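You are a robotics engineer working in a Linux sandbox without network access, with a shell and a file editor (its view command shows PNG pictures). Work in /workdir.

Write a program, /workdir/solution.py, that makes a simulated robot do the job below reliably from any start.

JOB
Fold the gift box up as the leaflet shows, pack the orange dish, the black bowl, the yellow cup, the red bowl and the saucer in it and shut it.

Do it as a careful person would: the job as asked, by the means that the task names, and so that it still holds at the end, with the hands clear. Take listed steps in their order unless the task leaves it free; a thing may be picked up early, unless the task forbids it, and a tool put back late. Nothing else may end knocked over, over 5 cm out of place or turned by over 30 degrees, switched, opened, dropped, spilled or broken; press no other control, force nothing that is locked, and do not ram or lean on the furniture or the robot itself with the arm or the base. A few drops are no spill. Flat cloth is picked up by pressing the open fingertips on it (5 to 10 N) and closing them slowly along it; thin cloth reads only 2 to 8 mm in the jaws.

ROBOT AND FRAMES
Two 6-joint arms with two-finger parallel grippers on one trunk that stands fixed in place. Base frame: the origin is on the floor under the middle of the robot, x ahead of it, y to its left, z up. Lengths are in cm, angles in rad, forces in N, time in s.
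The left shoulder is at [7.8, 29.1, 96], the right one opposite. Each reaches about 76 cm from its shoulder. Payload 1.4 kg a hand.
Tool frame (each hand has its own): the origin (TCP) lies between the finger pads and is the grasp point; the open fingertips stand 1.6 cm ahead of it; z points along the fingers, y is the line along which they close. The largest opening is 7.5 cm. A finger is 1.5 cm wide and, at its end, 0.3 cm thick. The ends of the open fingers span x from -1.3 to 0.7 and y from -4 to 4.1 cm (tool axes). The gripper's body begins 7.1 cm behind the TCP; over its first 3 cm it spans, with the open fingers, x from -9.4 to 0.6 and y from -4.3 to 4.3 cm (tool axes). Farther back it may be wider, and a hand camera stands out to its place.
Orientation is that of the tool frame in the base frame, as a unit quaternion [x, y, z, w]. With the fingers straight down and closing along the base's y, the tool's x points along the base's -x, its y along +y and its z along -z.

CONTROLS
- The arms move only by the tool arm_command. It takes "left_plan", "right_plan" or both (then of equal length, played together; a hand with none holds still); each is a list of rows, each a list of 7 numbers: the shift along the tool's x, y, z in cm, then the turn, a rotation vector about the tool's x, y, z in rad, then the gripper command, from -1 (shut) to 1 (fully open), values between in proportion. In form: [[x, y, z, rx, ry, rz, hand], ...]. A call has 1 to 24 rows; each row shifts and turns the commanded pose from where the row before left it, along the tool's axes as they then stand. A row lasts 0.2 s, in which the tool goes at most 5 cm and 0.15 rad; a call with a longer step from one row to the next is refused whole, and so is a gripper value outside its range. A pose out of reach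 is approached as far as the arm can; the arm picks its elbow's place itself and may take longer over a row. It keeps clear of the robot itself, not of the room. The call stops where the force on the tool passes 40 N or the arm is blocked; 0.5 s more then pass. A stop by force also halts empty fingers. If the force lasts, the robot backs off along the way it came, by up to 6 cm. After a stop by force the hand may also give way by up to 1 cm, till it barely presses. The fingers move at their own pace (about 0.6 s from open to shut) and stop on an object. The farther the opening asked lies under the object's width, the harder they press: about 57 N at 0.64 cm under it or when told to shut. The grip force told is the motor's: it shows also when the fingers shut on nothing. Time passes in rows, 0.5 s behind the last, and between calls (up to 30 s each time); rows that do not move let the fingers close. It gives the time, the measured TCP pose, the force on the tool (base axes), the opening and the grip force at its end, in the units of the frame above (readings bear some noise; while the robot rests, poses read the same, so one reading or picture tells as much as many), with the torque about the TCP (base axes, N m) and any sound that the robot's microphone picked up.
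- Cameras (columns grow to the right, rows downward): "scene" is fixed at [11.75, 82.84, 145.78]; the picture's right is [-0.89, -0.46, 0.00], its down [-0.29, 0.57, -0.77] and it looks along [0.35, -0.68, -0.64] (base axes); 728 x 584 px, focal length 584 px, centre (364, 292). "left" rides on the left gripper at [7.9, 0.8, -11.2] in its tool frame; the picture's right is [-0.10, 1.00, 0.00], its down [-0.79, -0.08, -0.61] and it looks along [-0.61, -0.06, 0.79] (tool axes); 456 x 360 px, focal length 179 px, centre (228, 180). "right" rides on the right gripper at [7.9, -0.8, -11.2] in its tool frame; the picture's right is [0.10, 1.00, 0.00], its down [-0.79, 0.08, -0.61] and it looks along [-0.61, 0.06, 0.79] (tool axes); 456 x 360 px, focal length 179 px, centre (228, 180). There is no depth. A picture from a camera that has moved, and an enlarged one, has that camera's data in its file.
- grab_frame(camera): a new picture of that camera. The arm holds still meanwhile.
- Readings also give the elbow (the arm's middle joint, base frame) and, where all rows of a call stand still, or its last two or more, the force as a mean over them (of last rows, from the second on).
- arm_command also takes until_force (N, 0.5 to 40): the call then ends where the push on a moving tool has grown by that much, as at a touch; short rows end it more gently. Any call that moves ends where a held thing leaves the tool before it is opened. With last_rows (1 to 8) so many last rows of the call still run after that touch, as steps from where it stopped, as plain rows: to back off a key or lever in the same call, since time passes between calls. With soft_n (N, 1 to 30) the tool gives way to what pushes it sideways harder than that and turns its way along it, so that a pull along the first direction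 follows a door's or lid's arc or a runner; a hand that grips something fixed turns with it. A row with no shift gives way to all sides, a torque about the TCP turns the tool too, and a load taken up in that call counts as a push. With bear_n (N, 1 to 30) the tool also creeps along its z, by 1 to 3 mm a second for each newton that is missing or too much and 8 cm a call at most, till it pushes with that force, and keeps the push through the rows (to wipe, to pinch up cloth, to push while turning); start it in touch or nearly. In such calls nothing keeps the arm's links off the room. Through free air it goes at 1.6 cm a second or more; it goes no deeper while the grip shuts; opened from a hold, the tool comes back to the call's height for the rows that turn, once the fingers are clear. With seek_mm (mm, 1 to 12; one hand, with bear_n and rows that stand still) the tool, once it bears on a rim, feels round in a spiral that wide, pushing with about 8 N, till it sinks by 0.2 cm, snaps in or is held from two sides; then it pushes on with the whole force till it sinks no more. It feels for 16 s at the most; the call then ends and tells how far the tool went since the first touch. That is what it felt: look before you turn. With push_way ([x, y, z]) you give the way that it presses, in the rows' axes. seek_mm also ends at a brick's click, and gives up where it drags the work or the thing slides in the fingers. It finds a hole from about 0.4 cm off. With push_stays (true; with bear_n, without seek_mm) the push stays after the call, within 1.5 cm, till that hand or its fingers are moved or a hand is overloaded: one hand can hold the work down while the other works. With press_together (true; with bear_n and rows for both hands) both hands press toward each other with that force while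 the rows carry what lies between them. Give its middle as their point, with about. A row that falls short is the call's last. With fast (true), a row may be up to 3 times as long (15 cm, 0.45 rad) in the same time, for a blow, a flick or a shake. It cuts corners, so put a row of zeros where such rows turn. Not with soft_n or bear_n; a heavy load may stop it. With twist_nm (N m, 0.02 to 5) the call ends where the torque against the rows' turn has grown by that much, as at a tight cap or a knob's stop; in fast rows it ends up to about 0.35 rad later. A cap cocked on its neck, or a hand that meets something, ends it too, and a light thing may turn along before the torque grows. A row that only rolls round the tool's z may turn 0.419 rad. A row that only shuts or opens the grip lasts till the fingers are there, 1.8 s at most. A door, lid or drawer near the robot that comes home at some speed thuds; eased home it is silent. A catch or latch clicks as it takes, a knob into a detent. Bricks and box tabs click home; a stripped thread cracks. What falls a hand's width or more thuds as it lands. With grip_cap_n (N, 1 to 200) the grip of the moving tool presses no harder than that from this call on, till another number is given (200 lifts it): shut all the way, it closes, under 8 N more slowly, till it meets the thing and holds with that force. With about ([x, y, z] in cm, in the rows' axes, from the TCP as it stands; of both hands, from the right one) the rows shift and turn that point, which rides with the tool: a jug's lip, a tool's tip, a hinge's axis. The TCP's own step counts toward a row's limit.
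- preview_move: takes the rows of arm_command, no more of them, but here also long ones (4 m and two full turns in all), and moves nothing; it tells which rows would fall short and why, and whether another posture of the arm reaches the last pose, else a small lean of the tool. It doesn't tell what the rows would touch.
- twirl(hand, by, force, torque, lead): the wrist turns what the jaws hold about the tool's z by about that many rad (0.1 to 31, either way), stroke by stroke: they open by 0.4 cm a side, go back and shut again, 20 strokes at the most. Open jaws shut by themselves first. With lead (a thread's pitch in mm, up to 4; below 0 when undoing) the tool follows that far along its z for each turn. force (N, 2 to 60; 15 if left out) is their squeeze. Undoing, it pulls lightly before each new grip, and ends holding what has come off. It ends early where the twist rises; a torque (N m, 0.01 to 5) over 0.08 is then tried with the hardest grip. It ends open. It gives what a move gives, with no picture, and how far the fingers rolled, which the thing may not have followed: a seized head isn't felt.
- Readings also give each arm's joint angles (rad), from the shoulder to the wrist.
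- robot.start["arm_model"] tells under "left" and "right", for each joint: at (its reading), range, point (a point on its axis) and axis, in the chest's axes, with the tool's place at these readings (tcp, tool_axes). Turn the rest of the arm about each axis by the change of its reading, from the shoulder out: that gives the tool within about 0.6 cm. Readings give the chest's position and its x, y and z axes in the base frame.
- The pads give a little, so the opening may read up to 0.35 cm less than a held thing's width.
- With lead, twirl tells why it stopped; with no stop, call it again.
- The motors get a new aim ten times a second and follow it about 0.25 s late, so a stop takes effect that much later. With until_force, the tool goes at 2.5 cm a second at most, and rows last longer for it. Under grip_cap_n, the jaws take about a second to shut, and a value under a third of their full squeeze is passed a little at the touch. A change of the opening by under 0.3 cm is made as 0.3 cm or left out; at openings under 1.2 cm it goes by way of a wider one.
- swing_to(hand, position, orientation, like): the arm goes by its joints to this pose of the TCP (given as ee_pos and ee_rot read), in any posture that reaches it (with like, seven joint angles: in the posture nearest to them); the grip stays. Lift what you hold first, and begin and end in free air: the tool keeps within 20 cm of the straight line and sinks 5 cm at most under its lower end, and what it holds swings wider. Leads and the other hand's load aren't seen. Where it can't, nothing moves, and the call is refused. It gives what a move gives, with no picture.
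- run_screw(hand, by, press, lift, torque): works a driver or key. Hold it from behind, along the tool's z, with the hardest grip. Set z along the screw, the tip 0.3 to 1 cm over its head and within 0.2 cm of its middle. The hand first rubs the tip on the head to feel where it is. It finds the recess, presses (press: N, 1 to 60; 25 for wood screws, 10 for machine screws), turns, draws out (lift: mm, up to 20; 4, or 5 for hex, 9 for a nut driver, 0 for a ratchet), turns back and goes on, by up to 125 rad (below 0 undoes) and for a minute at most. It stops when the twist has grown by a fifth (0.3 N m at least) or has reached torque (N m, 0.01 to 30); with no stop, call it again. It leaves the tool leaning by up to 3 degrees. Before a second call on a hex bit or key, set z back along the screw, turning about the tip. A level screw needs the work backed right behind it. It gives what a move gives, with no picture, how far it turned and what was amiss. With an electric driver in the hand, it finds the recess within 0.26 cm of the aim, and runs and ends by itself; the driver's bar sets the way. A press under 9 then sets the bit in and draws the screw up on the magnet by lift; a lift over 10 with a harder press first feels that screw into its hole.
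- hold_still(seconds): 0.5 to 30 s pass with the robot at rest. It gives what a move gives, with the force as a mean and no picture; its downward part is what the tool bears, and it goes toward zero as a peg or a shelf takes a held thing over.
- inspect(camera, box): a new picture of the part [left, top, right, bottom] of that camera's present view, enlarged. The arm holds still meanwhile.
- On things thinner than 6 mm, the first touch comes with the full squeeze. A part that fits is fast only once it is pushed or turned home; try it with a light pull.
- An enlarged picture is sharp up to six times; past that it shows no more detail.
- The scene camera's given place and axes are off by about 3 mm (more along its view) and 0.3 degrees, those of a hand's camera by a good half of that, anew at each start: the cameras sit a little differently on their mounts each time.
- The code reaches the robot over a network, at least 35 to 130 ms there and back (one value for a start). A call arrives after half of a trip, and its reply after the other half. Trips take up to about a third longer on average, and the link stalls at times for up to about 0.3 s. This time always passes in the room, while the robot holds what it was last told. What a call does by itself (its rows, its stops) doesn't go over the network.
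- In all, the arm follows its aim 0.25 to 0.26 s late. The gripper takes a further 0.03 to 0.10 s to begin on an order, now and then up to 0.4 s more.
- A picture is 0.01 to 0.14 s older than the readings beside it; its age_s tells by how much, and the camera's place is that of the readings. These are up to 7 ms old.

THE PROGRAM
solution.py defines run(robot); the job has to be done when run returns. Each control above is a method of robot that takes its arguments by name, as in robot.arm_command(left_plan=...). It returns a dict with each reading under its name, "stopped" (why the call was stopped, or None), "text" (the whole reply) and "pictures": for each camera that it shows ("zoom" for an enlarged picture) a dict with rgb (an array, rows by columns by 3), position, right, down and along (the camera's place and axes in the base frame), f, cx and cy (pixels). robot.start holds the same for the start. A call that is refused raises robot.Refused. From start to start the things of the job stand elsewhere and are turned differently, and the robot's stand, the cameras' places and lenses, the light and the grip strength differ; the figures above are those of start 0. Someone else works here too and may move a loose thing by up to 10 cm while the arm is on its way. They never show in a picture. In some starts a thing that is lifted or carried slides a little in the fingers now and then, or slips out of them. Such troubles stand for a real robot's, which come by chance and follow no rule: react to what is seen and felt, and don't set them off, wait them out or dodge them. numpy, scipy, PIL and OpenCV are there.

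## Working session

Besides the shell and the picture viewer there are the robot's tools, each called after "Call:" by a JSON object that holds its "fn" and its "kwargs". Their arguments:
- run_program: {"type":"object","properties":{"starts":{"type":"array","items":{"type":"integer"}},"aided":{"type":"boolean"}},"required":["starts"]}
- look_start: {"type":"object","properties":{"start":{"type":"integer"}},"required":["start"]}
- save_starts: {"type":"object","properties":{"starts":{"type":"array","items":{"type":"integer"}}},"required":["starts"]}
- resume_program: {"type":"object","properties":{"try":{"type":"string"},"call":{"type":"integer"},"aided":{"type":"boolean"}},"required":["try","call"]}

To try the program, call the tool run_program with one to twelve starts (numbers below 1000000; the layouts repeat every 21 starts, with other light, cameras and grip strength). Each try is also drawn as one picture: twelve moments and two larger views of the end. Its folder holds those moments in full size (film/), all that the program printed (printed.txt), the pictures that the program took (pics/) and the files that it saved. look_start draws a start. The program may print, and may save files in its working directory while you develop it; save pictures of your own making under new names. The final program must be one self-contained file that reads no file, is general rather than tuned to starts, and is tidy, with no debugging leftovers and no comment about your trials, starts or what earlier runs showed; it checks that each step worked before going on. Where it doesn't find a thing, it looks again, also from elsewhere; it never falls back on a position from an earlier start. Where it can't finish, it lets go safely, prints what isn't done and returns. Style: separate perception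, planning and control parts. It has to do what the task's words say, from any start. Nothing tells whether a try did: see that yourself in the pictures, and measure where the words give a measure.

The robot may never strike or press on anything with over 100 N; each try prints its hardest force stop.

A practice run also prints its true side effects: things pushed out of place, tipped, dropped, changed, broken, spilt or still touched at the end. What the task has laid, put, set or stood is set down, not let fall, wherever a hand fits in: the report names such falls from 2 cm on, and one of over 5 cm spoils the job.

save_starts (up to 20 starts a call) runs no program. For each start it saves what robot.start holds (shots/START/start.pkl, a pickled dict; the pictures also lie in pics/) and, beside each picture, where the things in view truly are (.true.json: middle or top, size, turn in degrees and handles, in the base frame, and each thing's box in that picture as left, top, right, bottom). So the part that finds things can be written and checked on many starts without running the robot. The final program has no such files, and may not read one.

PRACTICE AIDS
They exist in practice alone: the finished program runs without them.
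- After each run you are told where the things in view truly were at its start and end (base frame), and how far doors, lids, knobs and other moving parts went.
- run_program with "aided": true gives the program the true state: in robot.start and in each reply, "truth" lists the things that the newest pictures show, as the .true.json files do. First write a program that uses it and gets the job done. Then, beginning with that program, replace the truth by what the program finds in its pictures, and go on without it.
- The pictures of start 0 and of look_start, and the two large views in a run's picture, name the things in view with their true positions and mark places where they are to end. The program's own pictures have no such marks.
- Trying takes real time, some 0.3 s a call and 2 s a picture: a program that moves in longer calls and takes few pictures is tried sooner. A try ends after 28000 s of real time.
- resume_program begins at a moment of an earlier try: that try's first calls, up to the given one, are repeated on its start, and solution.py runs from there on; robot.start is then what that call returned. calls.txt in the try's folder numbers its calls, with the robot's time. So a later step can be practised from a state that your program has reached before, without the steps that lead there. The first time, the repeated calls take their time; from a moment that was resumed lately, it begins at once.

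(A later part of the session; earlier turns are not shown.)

```bash
cd /workdir; ls; wc -l src/*.py dev/*; cat src/a_head.py src/b_models.py
```

```text
__pycache__
dev
pics
runs
shots
solution.py
src
start0
tmp
   74 src/a_head.py
  301 src/b_models.py
  354 src/c_see.py
  401 src/d_plan.py
  214 src/e_control.py
  166 src/f_job.py
   19 dev/base0.py
   97 dev/dbg.py
   87 dev/exp.py
   49 dev/kin.py
   15 dev/lib.py
    7 dev/mk.sh
   12 dev/pics.py
   22 dev/util.py
   17 dev/v.sh
 1835 total
"""Fold a mailer box from its flat blank, pack five dishes in it and shut it.

Parts: models (arm, hand, box), perception, planning, control and the job itself.
Lengths are in cm, forces in N and angles in rad unless a name or a comment says degrees.
"""
import itertools
import math

import cv2
import numpy as np
from scipy.spatial import ConvexHull, cKDTree
from scipy.spatial.transform import Rotation

TABLE = 74.0
UP = np.array([0.0, 0.0, 1.0])
HANDS = {"left": 1.0, "right": -1.0}
OTHER = {"left": "right", "right": "left"}
DEG = math.pi / 180
SQUARE = math.pi / 2


class Failed(Exception):
    """A step of the job could not be done."""


def vec(*values):
    return np.array(values, float)


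def unit(v):
    v = np.asarray(v, float)
    return v / np.linalg.norm(v)


def turn(rotvec):
    """Rotation matrix of a rotation vector."""
    return cv2.Rodrigues(np.asarray(rotvec, float))[0]


def rotvec_of(matrix):
    return Rotation.from_matrix(matrix).as_rotvec()


def rx(a):
    return turn((a, 0, 0))


def ry(a):
    return turn((0, a, 0))


def rz(a):
    return turn((0, 0, a))


def axes(z, x):
    """Orientation with the given z axis and its x axis as near to x as can be."""
    z = unit(z)
    x = unit(np.asarray(x, float) - np.dot(x, z) * z)
    return np.stack([x, np.cross(z, x), z], 1)


def dot(a, b):
    return (a * b).sum(-1)


def steps(first, last, step):
    """Evenly spaced values after first, up to last, at most a step apart."""
    return np.linspace(first, last, math.ceil(abs(last - first) / step + 1e-6) + 1)[1:]


def wrap(a):
    return (a + math.pi) % (2 * math.pi) - math.pi


# ======================================================================================
# Models: the arm and the hand
# ======================================================================================

JOINT_LOW = vec(-2.583, -1.536, 0.39, -1.536, 0.035, -2.059)
JOINT_HIGH = vec(3.019, 2.059, 3.054, 1.536, 3.107, 2.059)
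JOINT_STIFFNESS = vec(80, 80, 80, 10, 10, 10)               # N m / rad
JOINT_SLACK = vec(4.0, 17.0, 6.0, 11.0, 8.5, 5.0) / 1000    # lag that friction causes
UPPER_ARM = 26.4
FOREARM = math.hypot(24.5, 6.0)
FOREARM_KINK = math.atan2(6.0, 24.5)
WRIST_LINK = 7.4
WRIST_TO_TCP = vec(4.4, 0, 16.63)
FULL_OPENING = 7.5
TIP = vec(0.15, 0, 1.6)                                     # between the fingertips, tool frame


def arm_base(hand):
    return vec(6, 30 * HANDS[hand], 96)


def arm_plane(heading):
    """The outward and the sideways direction of an arm."""
    cos, sin = np.cos(heading), np.sin(heading)
    return np.stack([cos, sin, 0 * cos], -1), np.stack([-sin, cos, 0 * cos], -1)


def arm_chain(hand, q):
    """TCP, tool orientation, and the shoulder, elbow and two wrist points, of one or many postures."""
    s = HANDS[hand]
    out, side = arm_plane(-s * q[..., 0])

    def ahead(pitch):
        return np.cos(pitch)[..., None] * out - np.sin(pitch)[..., None] * UP

    forearm = q[..., 1] + q[..., 2] - SQUARE
    hand_pitch = forearm + q[..., 3]
    shoulder = arm_base(hand) + 2 * out
    elbow = shoulder + UPPER_ARM * ahead(q[..., 1] - SQUARE)
    pitch = elbow + FOREARM * ahead(forearm - FOREARM_KINK)
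    wrist = pitch + WRIST_LINK * ahead(hand_pitch)
    yaw, roll = s * (q[..., 4:5] - SQUARE), -s * q[..., 5:6]
    z = np.cos(yaw) * ahead(hand_pitch) + np.sin(yaw) * side
    y = (np.cos(roll) * (np.cos(yaw) * side - np.sin(yaw) * ahead(hand_pitch))
         + np.sin(roll) * ahead(hand_pitch - SQUARE))
    rot = np.stack([np.cross(y, z), y, z], -1)
    return wrist + rot @ WRIST_TO_TCP, rot, (shoulder, elbow, pitch, wrist)


def forward(hand, q):
    return arm_chain(hand, q)[:2]


def inverse(hand, tcp, rot):
    """Joint angles for one or many tool poses; NaN beyond the arm's length."""
    s = HANDS[hand]
    d = tcp - rot @ WRIST_TO_TCP - arm_base(hand)
    heading = np.arctan2(d[..., 1], d[..., 0])
    out, side = arm_plane(heading)
    y, z = rot[..., 1], rot[..., 2]
    pitch = wrap(np.arctan2(-z[..., 2], dot(z, out)) - SQUARE) + SQUARE
    yaw = np.arcsin(np.clip(dot(z, side), -1, 1))
    cos, sin = np.cos(pitch), np.sin(pitch)
    roll = np.arctan2(dot(y, out) * sin + y[..., 2] * cos,
                      dot(y, side) * np.cos(yaw) + (y[..., 2] * sin - dot(y, out) * cos) * np.sin(yaw))
    far, up = dot(d, out) - 2 - WRIST_LINK * cos, d[..., 2] + WRIST_LINK * sin
    c = (far ** 2 + up ** 2 - UPPER_ARM ** 2 - FOREARM ** 2) / (2 * UPPER_ARM * FOREARM)
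    bend = np.arccos(np.where(np.abs(c) <= 1, c, np.nan))
    q2 = np.arctan2(far, up) - np.arctan2(FOREARM * np.sin(bend), UPPER_ARM + FOREARM * c)
    q3 = bend + FOREARM_KINK
    return np.stack([-s * heading, q2, q3, pitch - (q2 + q3 - SQUARE), SQUARE + s * yaw, -s * roll], -1)


def joint_margin(q):
    """Distance of the nearest joint from its limit; negative when the pose is out of reach."""
    return np.nan_to_num(np.minimum(q - JOINT_LOW, JOINT_HIGH - q).min(-1), nan=-1.0)


def jacobian(hand, q, point):
    """Velocity of a point riding on the tool (cm) and the tool's spin, per joint (6 x 6)."""
    s = HANDS[hand]
    _, rot, (shoulder, elbow, pitch, wrist) = arm_chain(hand, q)
    side = arm_plane(-s * q[..., 0])[1]
    across = np.cross(wrist - pitch, side) / WRIST_LINK
    spin = np.stack([0 * side - s * UP, side, side, side, s * across, -s * rot[..., 2]], -2)
    at = np.stack([0 * side + arm_base(hand), shoulder, elbow, pitch, wrist, wrist], -2)
    return np.concatenate([np.cross(spin, point[..., None, :] - at), spin], -1).swapaxes(-1, -2)


def give(hand, q, point, force, moment):
    """How far the soft joints have to be commanded beyond q to exert a load (moment in N cm)."""
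    load = np.concatenate([force, moment], -1)
    return dot(jacobian(hand, q, point).swapaxes(-1, -2), load[..., None, :]) / 100 / JOINT_STIFFNESS


def corners(xs, ys, zs):
    return np.array([(x, y, z) for x in xs for y in ys for z in zs], float)


def hand_hulls(opening):
    """The hand as convex point sets in its tool frame: two fingers of four parts, body and camera."""
    sections = [(1.6, -0.4, 0.25), (-1.0, -3.0, 0.55), (-3.4, -5.6, 1.6), (-5.0, -9.6, 2.6),
                (-7.1, -9.6, 2.2)]              # along a finger: z, least x, thickness
    hulls = []
    for side in (-1, 1):
        rings = [corners((x, 0.7), (side * opening / 2, side * (opening / 2 + t)), (z,))
                 for z, x, t in sections]
        hulls += [np.vstack(pair) for pair in zip(rings, rings[1:])]
    hulls.append(corners((-9.4, 0.7), (-4.4, 4.4), (-7.1, -10.1)))
    hulls.append(np.array([(3.0 * math.cos(a) - 4.4, 3.0 * math.sin(a), z)
                           for a in np.arange(8) * math.pi / 4 for z in (-10, -20)]))
    hulls.append(corners((-1.5, 7.0), (-1.5, 1.5), (-12.2, -13.8)))
    hulls.append(corners((6.6, 10.0), (-2.2, 2.2), (-10.3, -13.8)))
    return hulls


def link_hulls(hand, q):
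    """Upper arm, forearm and wrist as convex point sets in the base frame."""
    joints = arm_chain(hand, q)[2]
    ball = np.vstack([np.eye(3), -np.eye(3), corners((-1, 1), (-1, 1), (-1, 1)) * 0.6])
    return [np.vstack([a + ball * radius, b + ball * radius])
            for a, b, radius in zip(joints, joints[1:], (6.5, 6.5, 4.5))]


HAND_BALLS = np.array([(0, 0, 0.3, 1.3), (-1.8, 0, -2.6, 2.6), (-2, 2, -7.6, 3.4), (-2, -2, -7.6, 3.4),
                       (-7, 2, -7.6, 3.4), (-7, -2, -7.6, 3.4), (-4.4, 0, -12, 3.4), (-4.4, 0, -17, 3.8),
                       (3, 0, -13, 1.9), (8.3, 0, -12, 2.8)])


def arm_balls(hand, q, opening=0.0):
    """Centres and radii of balls that stand for the arm in one or many postures."""
    tcp, rot, (shoulder, elbow, pitch, wrist) = arm_chain(hand, q)
    spread = vec(0, opening / 2, 0, 0)
    balls = np.vstack([HAND_BALLS[:2] - spread, HAND_BALLS[:2] + spread, HAND_BALLS[2:]])
    centres = [tcp + rot @ ball[:3] for ball in balls] + [wrist, pitch]
    centres += [pitch + k / 4 * (elbow - pitch) for k in (1, 2, 3, 4)]
    centres += [elbow + k / 3 * (shoulder - elbow) for k in (1, 2)]
    return np.stack(centres, -2), np.concatenate([balls[:, 3], [4.2, 4.5, 5, 5.5, 6, 6.5, 6.5, 6.5]])


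# ======================================================================================
# Models: the box
# ======================================================================================
# Box frame: origin on the table under the middle of the floor, y toward the lid, z up.
# "Near" panels lie at negative x, "far" ones at positive x.  A crease reads 0 when flat.

CARD = 0.3
CREASE_STIFFNESS = 4.1          # N cm / rad for each cm of crease
CREASE_YIELD = 13 * DEG         # a crease keeps nothing of a fold up to this angle
CREASE_KEEPS = 0.655            # and about this share of what goes beyond it


class Panel:
    def __init__(self, name, parent, hinge, outward, outline):
        self.name, self.parent = name, parent
        self.hinge = vec(*hinge, 0)
        self.outward = vec(*outward, 0)
        self.axis = np.cross(self.outward, UP)
        self.outline = np.array(outline, float)
        self.length = float(((self.outline - hinge) @ outward).max())
        self.stiffness = CREASE_STIFFNESS * np.ptp((self.outline - hinge) @ self.axis[:2])


def mirrored(half):
    return half + [(-x, y) for x, y in half[::-1]]


def blank_panels():
    """The panels of the blank as it lies flat, parents first."""
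    panels = [
        Panel("floor", None, (0, 0), (0, 1), mirrored([(8.15, -8.67), (8.15, 8.66)])),
        Panel("front wall", "floor", (0, -8.67), (0, -1), mirrored([(8.33, -8.67), (8.33, -13.77)])),
        Panel("wall top", "front wall", (0, -13.77), (0, -1), mirrored([(7.9, -13.77), (7.9, -14.45)])),
        Panel("inner wall", "wall top", (0, -14.45), (0, -1),
              mirrored([(7.9, -14.45), (7.6, -19.33), (6.25, -19.33), (6.1, -19.65), (2.9, -19.65),
                        (2.75, -19.33)])),
        Panel("back wall", "floor", (0, 8.66), (0, 1), mirrored([(8.17, 8.66), (8.17, 13.74)])),
        Panel("lid", "back wall", (0, 13.74), (0, 1), mirrored([(7.7, 13.74), (7.7, 30.05)])),
        Panel("flap", "lid", (0, 30.05), (0, 1), mirrored([(7.25, 30.05), (6.05, 34.3)])),
    ]
    for side, s in (("near", -1), ("far", 1)):
        for name, parent, hinge, outward, outline in (
                ("side", "floor", (8.15, 0), (1, 0),
                 [(8.15, -8.32), (13.27, -8.32), (13.27, 8.32), (8.15, 8.32)]),
                ("front ear", side + " side", (10.8, -8.32), (0, -1),
                 [(8.48, -8.32), (13.07, -8.32), (13.07, -12.35), (12.1, -14.3), (8.48, -14.3)]),
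                ("back ear", side + " side", (10.8, 8.32), (0, 1),
                 [(8.48, 8.32), (13.07, 8.32), (13.07, 12.2), (12.1, 14.1), (8.48, 14.1)]),
                ("wing", "lid", (7.7, 22), (1, 0),
                 [(7.7, 29.38), (12.0, 27.75), (12.0, 19.1), (11.1, 17.3), (10.3, 16.05),
                  (9.44, 15.1), (8.6, 14.6), (7.7, 14.44)])):
            panels.append(Panel(f"{side} {name}", parent, (s * hinge[0], hinge[1]),
                                (s * outward[0], outward[1]), [(s * x, y) for x, y in outline]))
    return {p.name: p for p in panels}


PANELS = blank_panels()
NAMES = list(PANELS)
SLOTS = [[(s * x, y) for x, y in ((2.67, -7.8), (6.34, -7.8), (6.34, -8.25), (2.67, -8.25))]
         for s in (-1, 1)]


def creases_of(name):
    return ["wall top", "inner wall"] if name == "inner wall" else [name]


def kept_angle(name, peak):
    """The angle that a panel springs back to from its farthest fold."""
    return CREASE_KEEPS * max(0.0, peak - CREASE_YIELD * len(creases_of(name)))


def peak_for(name, angle):
    return angle / CREASE_KEEPS + CREASE_YIELD * len(creases_of(name))


def crease_moment(name, angle, rest):
    """What it takes to hold a panel at an angle, when it lay at rest at another."""
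    return PANELS[name].stiffness / len(creases_of(name)) * (angle - max(rest, kept_angle(name, angle)))


class Box:
    """Where the box stands and how far each crease is folded."""

    def __init__(self, x, y, yaw, angles=None):
        self.x, self.y, self.yaw = x, y, yaw
        self.angles = dict(angles or dict.fromkeys(NAMES[1:], 0.0))

    def copy(self, **changes):
        box = Box(self.x, self.y, self.yaw, self.angles)
        box.angles.update(changes)
        return box

    def fold(self, name):
        """A panel's angle; the inner wall's is taken over both creases at the top of the front wall."""
        return sum(self.angles[crease] for crease in creases_of(name))

    def folded(self, name, angle):
        return self.copy(**dict.fromkeys(creases_of(name), angle / len(creases_of(name))))

    def placed(self, x, y, yaw):
        return Box(x, y, yaw, self.angles)

    @property
    def rot(self):
        return rz(self.yaw)

    def point(self, local):
        return vec(self.x, self.y, TABLE) + self.rot @ np.asarray(local, float)

    def local(self, point):
        return (np.asarray(point, float) - vec(self.x, self.y, TABLE)) @ self.rot

    def frames(self):
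        """Per panel (R, t), taking points of the flat blank's middle plane to the base frame."""
        frames = {"floor": (self.rot, vec(self.x, self.y, TABLE + CARD / 2))}
        for name in NAMES[1:]:
            panel = PANELS[name]
            rot, shift = frames[panel.parent]
            own = turn(panel.axis * self.angles[name])
            frames[name] = (rot @ own, shift + rot @ (panel.hinge - own @ panel.hinge))
        return frames

    def hinge(self, name):
        """A crease's middle, its axis, and the outward and upward ways of its panel at angle 0."""
        panel = PANELS[name]
        rot, shift = self.frames()[panel.parent]
        return rot @ panel.hinge + shift, rot @ panel.axis, rot @ panel.outward, rot[:, 2]


def inside(outline, points):
    """Which of the 2-d points lie in the polygon."""
    a, b = outline[None], np.roll(outline, -1, 0)[None]
    x, y = points[:, :1], points[:, 1:2]
    spans = (a[..., 1] > y) != (b[..., 1] > y)
    cross = a[..., 0] + (y - a[..., 1]) * (b[..., 0] - a[..., 0]) / (b[..., 1] - a[..., 1] + 1e-12)
    return (spans & (x < cross)).sum(1) % 2 == 1



def card_samples(spacing=1.1):
    """Points all over the flat blank, with the index of the panel that each lies on."""
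    rows = []
    for k, panel in enumerate(PANELS.values()):
        low, high = panel.outline.min(0), panel.outline.max(0)
        grid = np.array(list(itertools.product(np.arange(low[0] + 0.6, high[0], spacing),
                                               np.arange(low[1] + 0.6, high[1], spacing))))
        rim = [a + (b - a) * part for a, b in zip(panel.outline, np.roll(panel.outline, -1, 0))
               for part in steps(0, 1, 0.7 / np.linalg.norm(b - a))]
        rows += [(k, x, y, 0) for x, y in (*grid[inside(panel.outline, grid)], *rim)]
    rows = np.array(rows)
    return rows[:, 0].astype(int), rows[:, 1:]


CARD_PANEL, CARD_POINT = card_samples()


def card_points(box):
    frames = box.frames()
    rots, shifts = (np.array([frames[name][k] for name in NAMES]) for k in (0, 1))
    return np.einsum("nij,nj->ni", rots[CARD_PANEL], CARD_POINT) + shifts[CARD_PANEL]
```

```bash
cd /workdir; cat src/c_see.py
```

```text
# ======================================================================================
# Perception
# ======================================================================================

def rim_samples(spacing=0.6):
    """Points on the panels' rims: panel, place, outward normal, and the crease they lie on."""
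    rows = []
    loops = [(name, panel.outline, 1) for name, panel in PANELS.items()]
    loops += [("floor", np.array(slot), -1) for slot in SLOTS]
    for name, outline, sense in loops:
        for a, b in zip(outline, np.roll(outline, -1, 0)):
            length = np.linalg.norm(b - a)
            count = int(length / spacing)
            normal = vec(b[1] - a[1], a[0] - b[0]) / length
            if inside(outline, ((a + b) / 2 + 0.02 * normal)[None])[0] == (sense > 0):
                normal = -normal
            for i in range(count):
                point = a + (b - a) * (i + 0.5) / count
                beyond = (point + 0.05 * normal)[None]
                crease = 0
                for other, panel in PANELS.items():
                    if other != name and sense > 0 and inside(panel.outline, beyond)[0]:
                        crease = max(NAMES.index(other), NAMES.index(name))
                rows.append((NAMES.index(name), *point, 0, *normal, 0, crease))
    rows = np.array(rows)
    return rows[:, 0].astype(int), rows[:, 1:4], rows[:, 4:7], rows[:, 7].astype(int)


RIM_PANEL, RIM_POINT, RIM_NORMAL, RIM_CREASE = rim_samples()


def carried_by(name):
    """Indices of a panel and of all that hang on it."""
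    group = [name]
    for other, panel in PANELS.items():
        if panel.parent in group:
            group.append(other)
    return [NAMES.index(n) for n in group]


CARRIED = {name: np.isin(np.arange(len(NAMES)), carried_by(name)) for name in NAMES}
CARD_CHROMA = vec(0.27, -0.38)      # log(R / G) and log(B / G) of brown card in white light


class View:
    """A picture with its camera, whose pose is corrected by a small twist about a pivot."""

    def __init__(self, picture, pivot, twist_per_state):
        self.rgb = np.asarray(picture["rgb"])
        self.log = np.log(cv2.GaussianBlur(self.rgb.astype(np.float32), (0, 0), 0.7) + 6)
        self.given_at = np.array(picture["position"], float)
        self.given_rot = axes(picture["along"], picture["right"])
        self.f = float(picture["f"])
        self.centre = vec(picture["cx"], picture["cy"]) - 0.5
        self.pivot = pivot
        self.twist_per_state = twist_per_state
        self.hidden = np.zeros(self.rgb.shape[:2], np.uint8)
        self.card = CARD_CHROMA

    def correct(self, state):
        twist = self.twist_per_state @ state
        spin = turn(twist[3:])
        self.rot = spin @ self.given_rot
        self.moved_pivot = self.pivot + twist[:3]
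        self.at = self.moved_pivot + spin @ (self.given_at - self.pivot)

    def project(self, points):
        """Pixels and depths of points."""
        local = (np.asarray(points, float) - self.at) @ self.rot
        depth = local[..., 2]
        return self.centre + self.f * local[..., :2] / np.maximum(depth, 0.5)[..., None], depth

    def on_level(self, pixels, height):
        """Where the rays of pixels meet a level plane."""
        flat = (np.asarray(pixels, float) - self.centre) / self.f
        rays = np.concatenate([flat, np.ones_like(flat[..., :1])], -1) @ self.rot.T
        return self.at + rays * ((height - self.at[2]) / np.minimum(rays[..., 2:], -1e-3))

    def hide(self, hull, grow):
        """Marks what a convex body covers."""
        pixels, depth = self.project(hull)
        if depth.min() > 1.0:
            outline = cv2.convexHull(np.clip(pixels, -5000, 5000).astype(np.int32))
            cv2.fillConvexPoly(self.hidden, outline, 1)
            cv2.polylines(self.hidden, [outline], True, 1, max(1, int(2 * grow * self.f / depth.mean())))

    def shows(self, points, border=3):
        pixels, depth = self.project(points)
        height, width = self.hidden.shape
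        column, row = np.round(pixels).astype(int).T
        within = ((depth > 3) & (column >= border) & (column < width - border)
                  & (row >= border) & (row < height - border))
        return within & (self.hidden[row.clip(0, height - 1), column.clip(0, width - 1)] == 0)

    def sample(self, image, pixels):
        pixels = pixels.astype(np.float32)
        return cv2.remap(image, pixels[..., 0], pixels[..., 1], cv2.INTER_LINEAR,
                         borderMode=cv2.BORDER_REPLICATE)


def chroma(log):
    return np.stack([log[..., 0] - log[..., 1], log[..., 2] - log[..., 1]], -1)


def card_likeness(log, card):
    off = chroma(log) - card
    along = off @ unit(card)
    across = off @ unit((card[1], -card[0]))
    return np.exp(-0.5 * ((along / 0.2) ** 2 + (across / 0.09) ** 2))


def visible_rims(box, view, wanted=None):
    """The rim points on the faces that the camera sees: index, place and normal in the picture."""
    frames = box.frames()
    rots = np.array([frames[n][0] for n in NAMES])
    shifts = np.array([frames[n][1] for n in NAMES])
    folded = np.array([True] + [abs(box.angles[n]) > 0.6 for n in NAMES[1:]])
    keep = folded[RIM_CREASE] if wanted is None else folded[RIM_CREASE] & wanted[RIM_PANEL]
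    index = np.flatnonzero(keep)
    rot = rots[RIM_PANEL[index]]
    points = np.einsum("nij,nj->ni", rot, RIM_POINT[index]) + shifts[RIM_PANEL[index]]
    normals = np.einsum("nij,nj->ni", rot, RIM_NORMAL[index])
    sight = view.at - points
    facing = np.einsum("ni,ni->n", sight, rot[:, :, 2]) / np.linalg.norm(sight, axis=1)
    points = points + np.sign(facing)[:, None] * rot[:, :, 2] * CARD / 2
    concave = (RIM_CREASE[index] > 0) & (facing > 0)
    points = points - concave[:, None] * normals * CARD / 2
    good = view.shows(points) & (np.abs(facing) > 0.1)
    for k, name in enumerate(NAMES):
        eye = (view.at - shifts[k]) @ rots[k]
        spot = (points - 0.1 * normals - shifts[k]) @ rots[k]
        behind = good & (spot[:, 2] * np.sign(eye[2]) < -0.05) & (RIM_PANEL[index] != k)
        if behind.any():
            part = (spot[behind, 2] / (spot[behind, 2] - eye[2]))[:, None]
            good[behind] = ~inside(PANELS[name].outline, (spot[behind] * (1 - part) + eye * part)[:, :2])
    index, points, normals, rot = index[good], points[good], normals[good], rot[good]
    pixels = view.project(points)[0]
    along = view.project(points + 0.1 * np.cross(rot[:, :, 2], normals))[0] - pixels
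    across = np.stack([along[:, 1], -along[:, 0]], 1) / (np.linalg.norm(along, axis=1)[:, None] + 1e-9)
    outward = view.project(points + 0.1 * normals)[0] - pixels
    across *= np.sign(np.einsum("ni,ni->n", across, outward))[:, None]
    return index, points, pixels, across


def edge_strength(view, pixels, across, reach):
    """How much each place on the normals looks like the end of a card face, within +-reach px."""
    steps = np.arange(-reach - 3, reach + 4)
    line = pixels[:, None] + steps[None, :, None] * across[:, None]
    along = np.stack([across[:, 1], -across[:, 0]], 1)[:, None]
    log = sum(view.sample(view.log, line + k * along) for k in (-1.5, 0, 1.5)) / 3
    step = log[:, 4:-2] - log[:, 2:-4]
    contrast = np.abs(step.mean(2)) + np.linalg.norm(chroma(step), axis=2)
    strength = card_likeness(log[:, :-6], view.card) * contrast / (contrast + 0.25)
    return strength * (view.sample(view.hidden, line[:, 3:-3]) == 0)


def learn_card_colour(box, view):
    """Takes the card's colour in this picture from where the box should be."""
    _, _, pixels, across = visible_rims(box, view)
    if len(pixels) > 10:
        log = view.sample(view.log, pixels[:, None] - across[:, None] * vec(4, 9, 15)[:, None])
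        log = log.reshape(-1, 3)
        colours = chroma(log)[np.linalg.norm(chroma(log) - CARD_CHROMA, axis=1) < 0.28]
        if len(colours) > 20:
            view.card = np.median(colours, 0)


def match_rims(box, view, reach, wanted=None):
    """Pairs rim points with edges in the picture: index, point, normal, miss (px) and weight."""
    index, points, pixels, across = visible_rims(box, view, wanted)
    if len(index) == 0:
        return index, points, across, np.zeros(0), np.zeros(0)
    strength = edge_strength(view, pixels, across, reach + 1)
    middle = strength[:, 1:-1]
    peaks = middle * (middle >= strength[:, :-2]) * (middle >= strength[:, 2:])
    offsets = np.arange(-reach, reach + 1)
    best = (peaks * np.exp(-0.5 * (offsets / reach) ** 2)).argmax(1)
    rows = np.arange(len(index))
    low, top, high = (strength[rows, best + k] for k in range(3))
    miss = offsets[best] + np.clip(0.5 * (high - low) / (2 * top - low - high + 1e-6), -0.5, 0.5)
    weight = np.clip((peaks[rows, best] - 0.12) / 0.3, 0, 1) * np.where(RIM_CREASE[index] > 0, 0.3, 1)
    return index, points, across, miss, weight


def rim_support(box, views, wanted=None, slack=0.15):
    """Evidence for a state of the box: rim points on edges count for it, the others against."""
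    total = 0.0
    for view in views:
        index, _, pixels, across = visible_rims(box, view, wanted)
        if len(index):
            reach = int(np.clip(round(slack * view.f / np.linalg.norm(view.at - box.point(UP))), 1, 8))
            strength = edge_strength(view, pixels, across, reach).max(1)
            total += float(((np.minimum(strength, 0.6) - 0.2) * np.where(RIM_CREASE[index], 0.3, 1)).sum())
    return total


class Belief:
    """Joint estimate, with covariance, of the box and of the errors of arms and scene camera.

    An arm's part holds joint offsets (6), a shift (3), sag under its own weight (3), give under
    load (6) and a local remainder (6) that fades as the arm moves on.
    """

    ARM = {"left": slice(0, 24), "right": slice(24, 48)}
    SCENE = slice(48, 54)
    INDEX = {name: 54 + i for i, name in enumerate(["x", "y", "yaw"] + NAMES[1:])}
    LOCAL_SPREAD = np.repeat([0.13, 0.004], 3)

    def __init__(self):
        arm = np.concatenate([[0.01] * 3, [0.05] * 3, [1.0] * 3, [0.02] * 3, [0.06] * 6, self.LOCAL_SPREAD])
        spread = np.concatenate([arm, arm, [0.35] * 3, [0.005] * 3, [5, 5, 0.3], [0.003] * 14])
        self.mean = np.zeros(len(spread))
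        self.cov = np.diag(spread ** 2)
        for part in self.ARM.values():
            self.mean[part][12:18] = 0.1
            self.tie_shift_to_offsets(part)

    def tie_shift_to_offsets(self, part):
        """The readings place a downward tool to about a centimetre, whatever its turn's error."""
        hand = "left" if part.start == 0 else "right"
        q = inverse(hand, vec(40, 15 * HANDS[hand], TABLE + 8), np.diag([-1.0, 1, -1]))
        rows = self.arm_twist(hand, q, np.zeros(6))[:3]
        gain = self.cov @ rows.T @ np.linalg.inv(rows @ self.cov @ rows.T + 0.7 ** 2 * np.eye(3))
        self.cov = self.cov - gain @ rows @ self.cov

    def arm_twist(self, hand, q, strain):
        """The matrix that gives, from the state, the twist of the true tool from the read one."""
        tcp, rot, (shoulder, elbow, pitch, wrist) = arm_chain(hand, q)
        jac = jacobian(hand, q, tcp)
        out = rz(-HANDS[hand] * q[0])[:, 0]
        levers = vec((pitch + 0.5 * elbow - 1.5 * shoulder) @ out / 50 - 1, (pitch - elbow) @ out / 25 - 1,
                     (wrist + 3 * rot[:, 2] - pitch) @ out / 10)
        matrix = np.zeros((6, len(self.mean)))
        matrix[:, self.ARM[hand]] = np.hstack([jac, np.eye(6, 3), jac[:, 1:4] * levers, -jac * strain, np.eye(6)])
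        return matrix

    def arm_moved(self, hand, joint_change):
        local = np.arange(self.ARM[hand].stop - 6, self.ARM[hand].stop)
        keep = math.exp(-np.linalg.norm(joint_change * vec(2, 2, 2, 1, 1, 0.5)) / 1.0)
        self.mean[local] *= keep
        self.cov[local] *= keep
        self.cov[:, local] *= keep
        self.cov[local, local] += (1 - keep ** 2) * self.LOCAL_SPREAD ** 2

    @property
    def box(self):
        value = {name: float(self.mean[i]) for name, i in self.INDEX.items()}
        return Box(value.pop("x"), value.pop("y"), value.pop("yaw"), value)

    def spread(self, name):
        return math.sqrt(self.cov[self.INDEX[name], self.INDEX[name]])

    def expect(self, name, value, spread):
        """Starts a quantity anew from a guess."""
        i = self.INDEX[name]
        self.mean[i], self.cov[i], self.cov[:, i] = value, 0, 0
        self.cov[i, i] = spread ** 2

    def loosen(self, name, spread):
        self.cov[self.INDEX[name], self.INDEX[name]] += spread ** 2

    def loosen_place(self, shift):
        for name, spread in (("x", shift), ("y", shift), ("yaw", shift / 12)):
            self.loosen(name, spread)

    def rim_rows(self, box, view, span, wanted):
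        """Linearised equations from one view, and the counts of matched and of visible rim points."""
        reach = int(np.clip(span * view.f / np.linalg.norm(view.at - box.point(UP)), 2, 40))
        index, points, across, miss, weight = match_rims(box, view, reach, wanted)
        pixels, depth = view.project(points)
        lateral = np.einsum("ni,ni->n", across, pixels - view.centre)
        grad = np.column_stack([view.f * across, -lateral]) / depth[:, None] @ view.rot.T
        rows = np.hstack([-grad, np.cross(grad, points - view.moved_pivot)]) @ view.twist_per_state
        rows[:, self.INDEX["x"]], rows[:, self.INDEX["y"]] = grad[:, 0], grad[:, 1]
        rows[:, self.INDEX["yaw"]] = np.cross(points - box.point(UP), grad)[:, 2]
        frames = box.frames()
        for name in NAMES[1:]:
            rot, shift = frames[name]
            moment = np.cross(points - rot @ PANELS[name].hinge - shift, grad) @ (rot @ PANELS[name].axis)
            rows[:, self.INDEX[name]] = moment * CARRIED[name][RIM_PANEL[index]]
        noise = np.hypot(0.5, 0.06 * view.f / depth)
        cut = RIM_CREASE[index] == 0
        matched = cut & (weight > 0.3) & (np.abs(miss) < 2.5 * noise)
        return ((rows / noise[:, None], miss / noise, weight, np.maximum(1, 0.3 * reach / noise)),
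                vec(matched.sum(), cut.sum()))

    def fit(self, views, span, wanted=None):
        """Draws the model onto the edges that lie within span cm of it.

        Returns the covariance that would follow and the counts of matched and visible rim points.
        """
        prior, precision = self.prior, np.linalg.inv(self.cov)
        spans = [span]
        while spans[-1] > 0.26:
            spans.append(max(0.25, spans[-1] * 0.75))
        for span in [spans[0]] + spans + [0.25]:
            box = self.box
            for view in views:
                view.correct(self.mean)
            parts = [self.rim_rows(box, view, span, wanted) for view in views]
            rows, miss, weight, width = (np.concatenate(p) for p in zip(*(part[0] for part in parts)))
            step = np.zeros(len(prior))
            for _ in range(3):
                trust = 0.25 * weight * np.minimum(width, 3) / (width ** 2 + (miss - rows @ step) ** 2)
                normal = (rows.T * trust) @ rows + precision
                step = np.linalg.solve(normal, (rows.T * trust) @ miss + precision @ (prior - self.mean))
            self.mean = self.mean + step
        for view in views:
            view.correct(self.mean)
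        return np.linalg.inv(normal), sum(part[1] for part in parts)

    def scan(self, views, name):
        """Tries all likely angles of one crease and takes the best supported."""
        i, box = self.INDEX[name], self.box
        reach = 3 * self.spread(name)
        step = 0.22 / max(4.0, PANELS[name].length * (3 if name in ("back wall", "front wall") else 1))
        angles = np.arange(max(-0.1, self.mean[i] - reach), min(math.pi, self.mean[i] + reach), step)
        wanted = CARRIED[name] & (self.sure_panels(ignore=name))
        scores = [rim_support(box.copy(**{name: a}), views, wanted) - 0.5 * ((a - self.mean[i]) * 3 / reach) ** 2
                  for a in angles]
        self.mean[i] = angles[int(np.argmax(scores))]
        self.scanned.add(name)

    def sure_panels(self, ignore=None):
        sure = np.ones(len(NAMES), bool)
        for name in NAMES[1:]:
            if name != ignore and name not in self.scanned and self.spread(name) > 0.06:
                sure &= ~CARRIED[name]
        return sure

    def update(self, views, least_share=0.55):
        """Takes in pictures.  Where they don't show the box as believed, nothing changes."""
        self.prior, self.scanned = self.mean.copy(), set()
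        doubt = max(self.spread("x"), self.spread("y"), 12 * self.spread("yaw"))
        for view in views:
            view.correct(self.mean)
            learn_card_colour(self.box, view)
            twist = np.sqrt(np.diag(view.twist_per_state @ self.cov @ view.twist_per_state.T))
            doubt = max(doubt, twist[:3].max(), 20 * twist[3:].max())
        span = float(np.clip(2.5 * doubt, 0.5, 3.0))
        cov, (matched, visible) = self.fit(views, span, self.sure_panels())
        unsure = [name for name in NAMES[1:] if self.spread(name) > 0.06]
        for name in unsure:
            self.scan(views, name)
        if unsure:
            cov, (matched, visible) = self.fit(views, 0.5)
        self.share = matched / (visible + 3)
        if matched < 25 or self.share < least_share:
            self.mean = self.prior
            return False
        self.cov = (cov + cov.T) / 2
        return True
```

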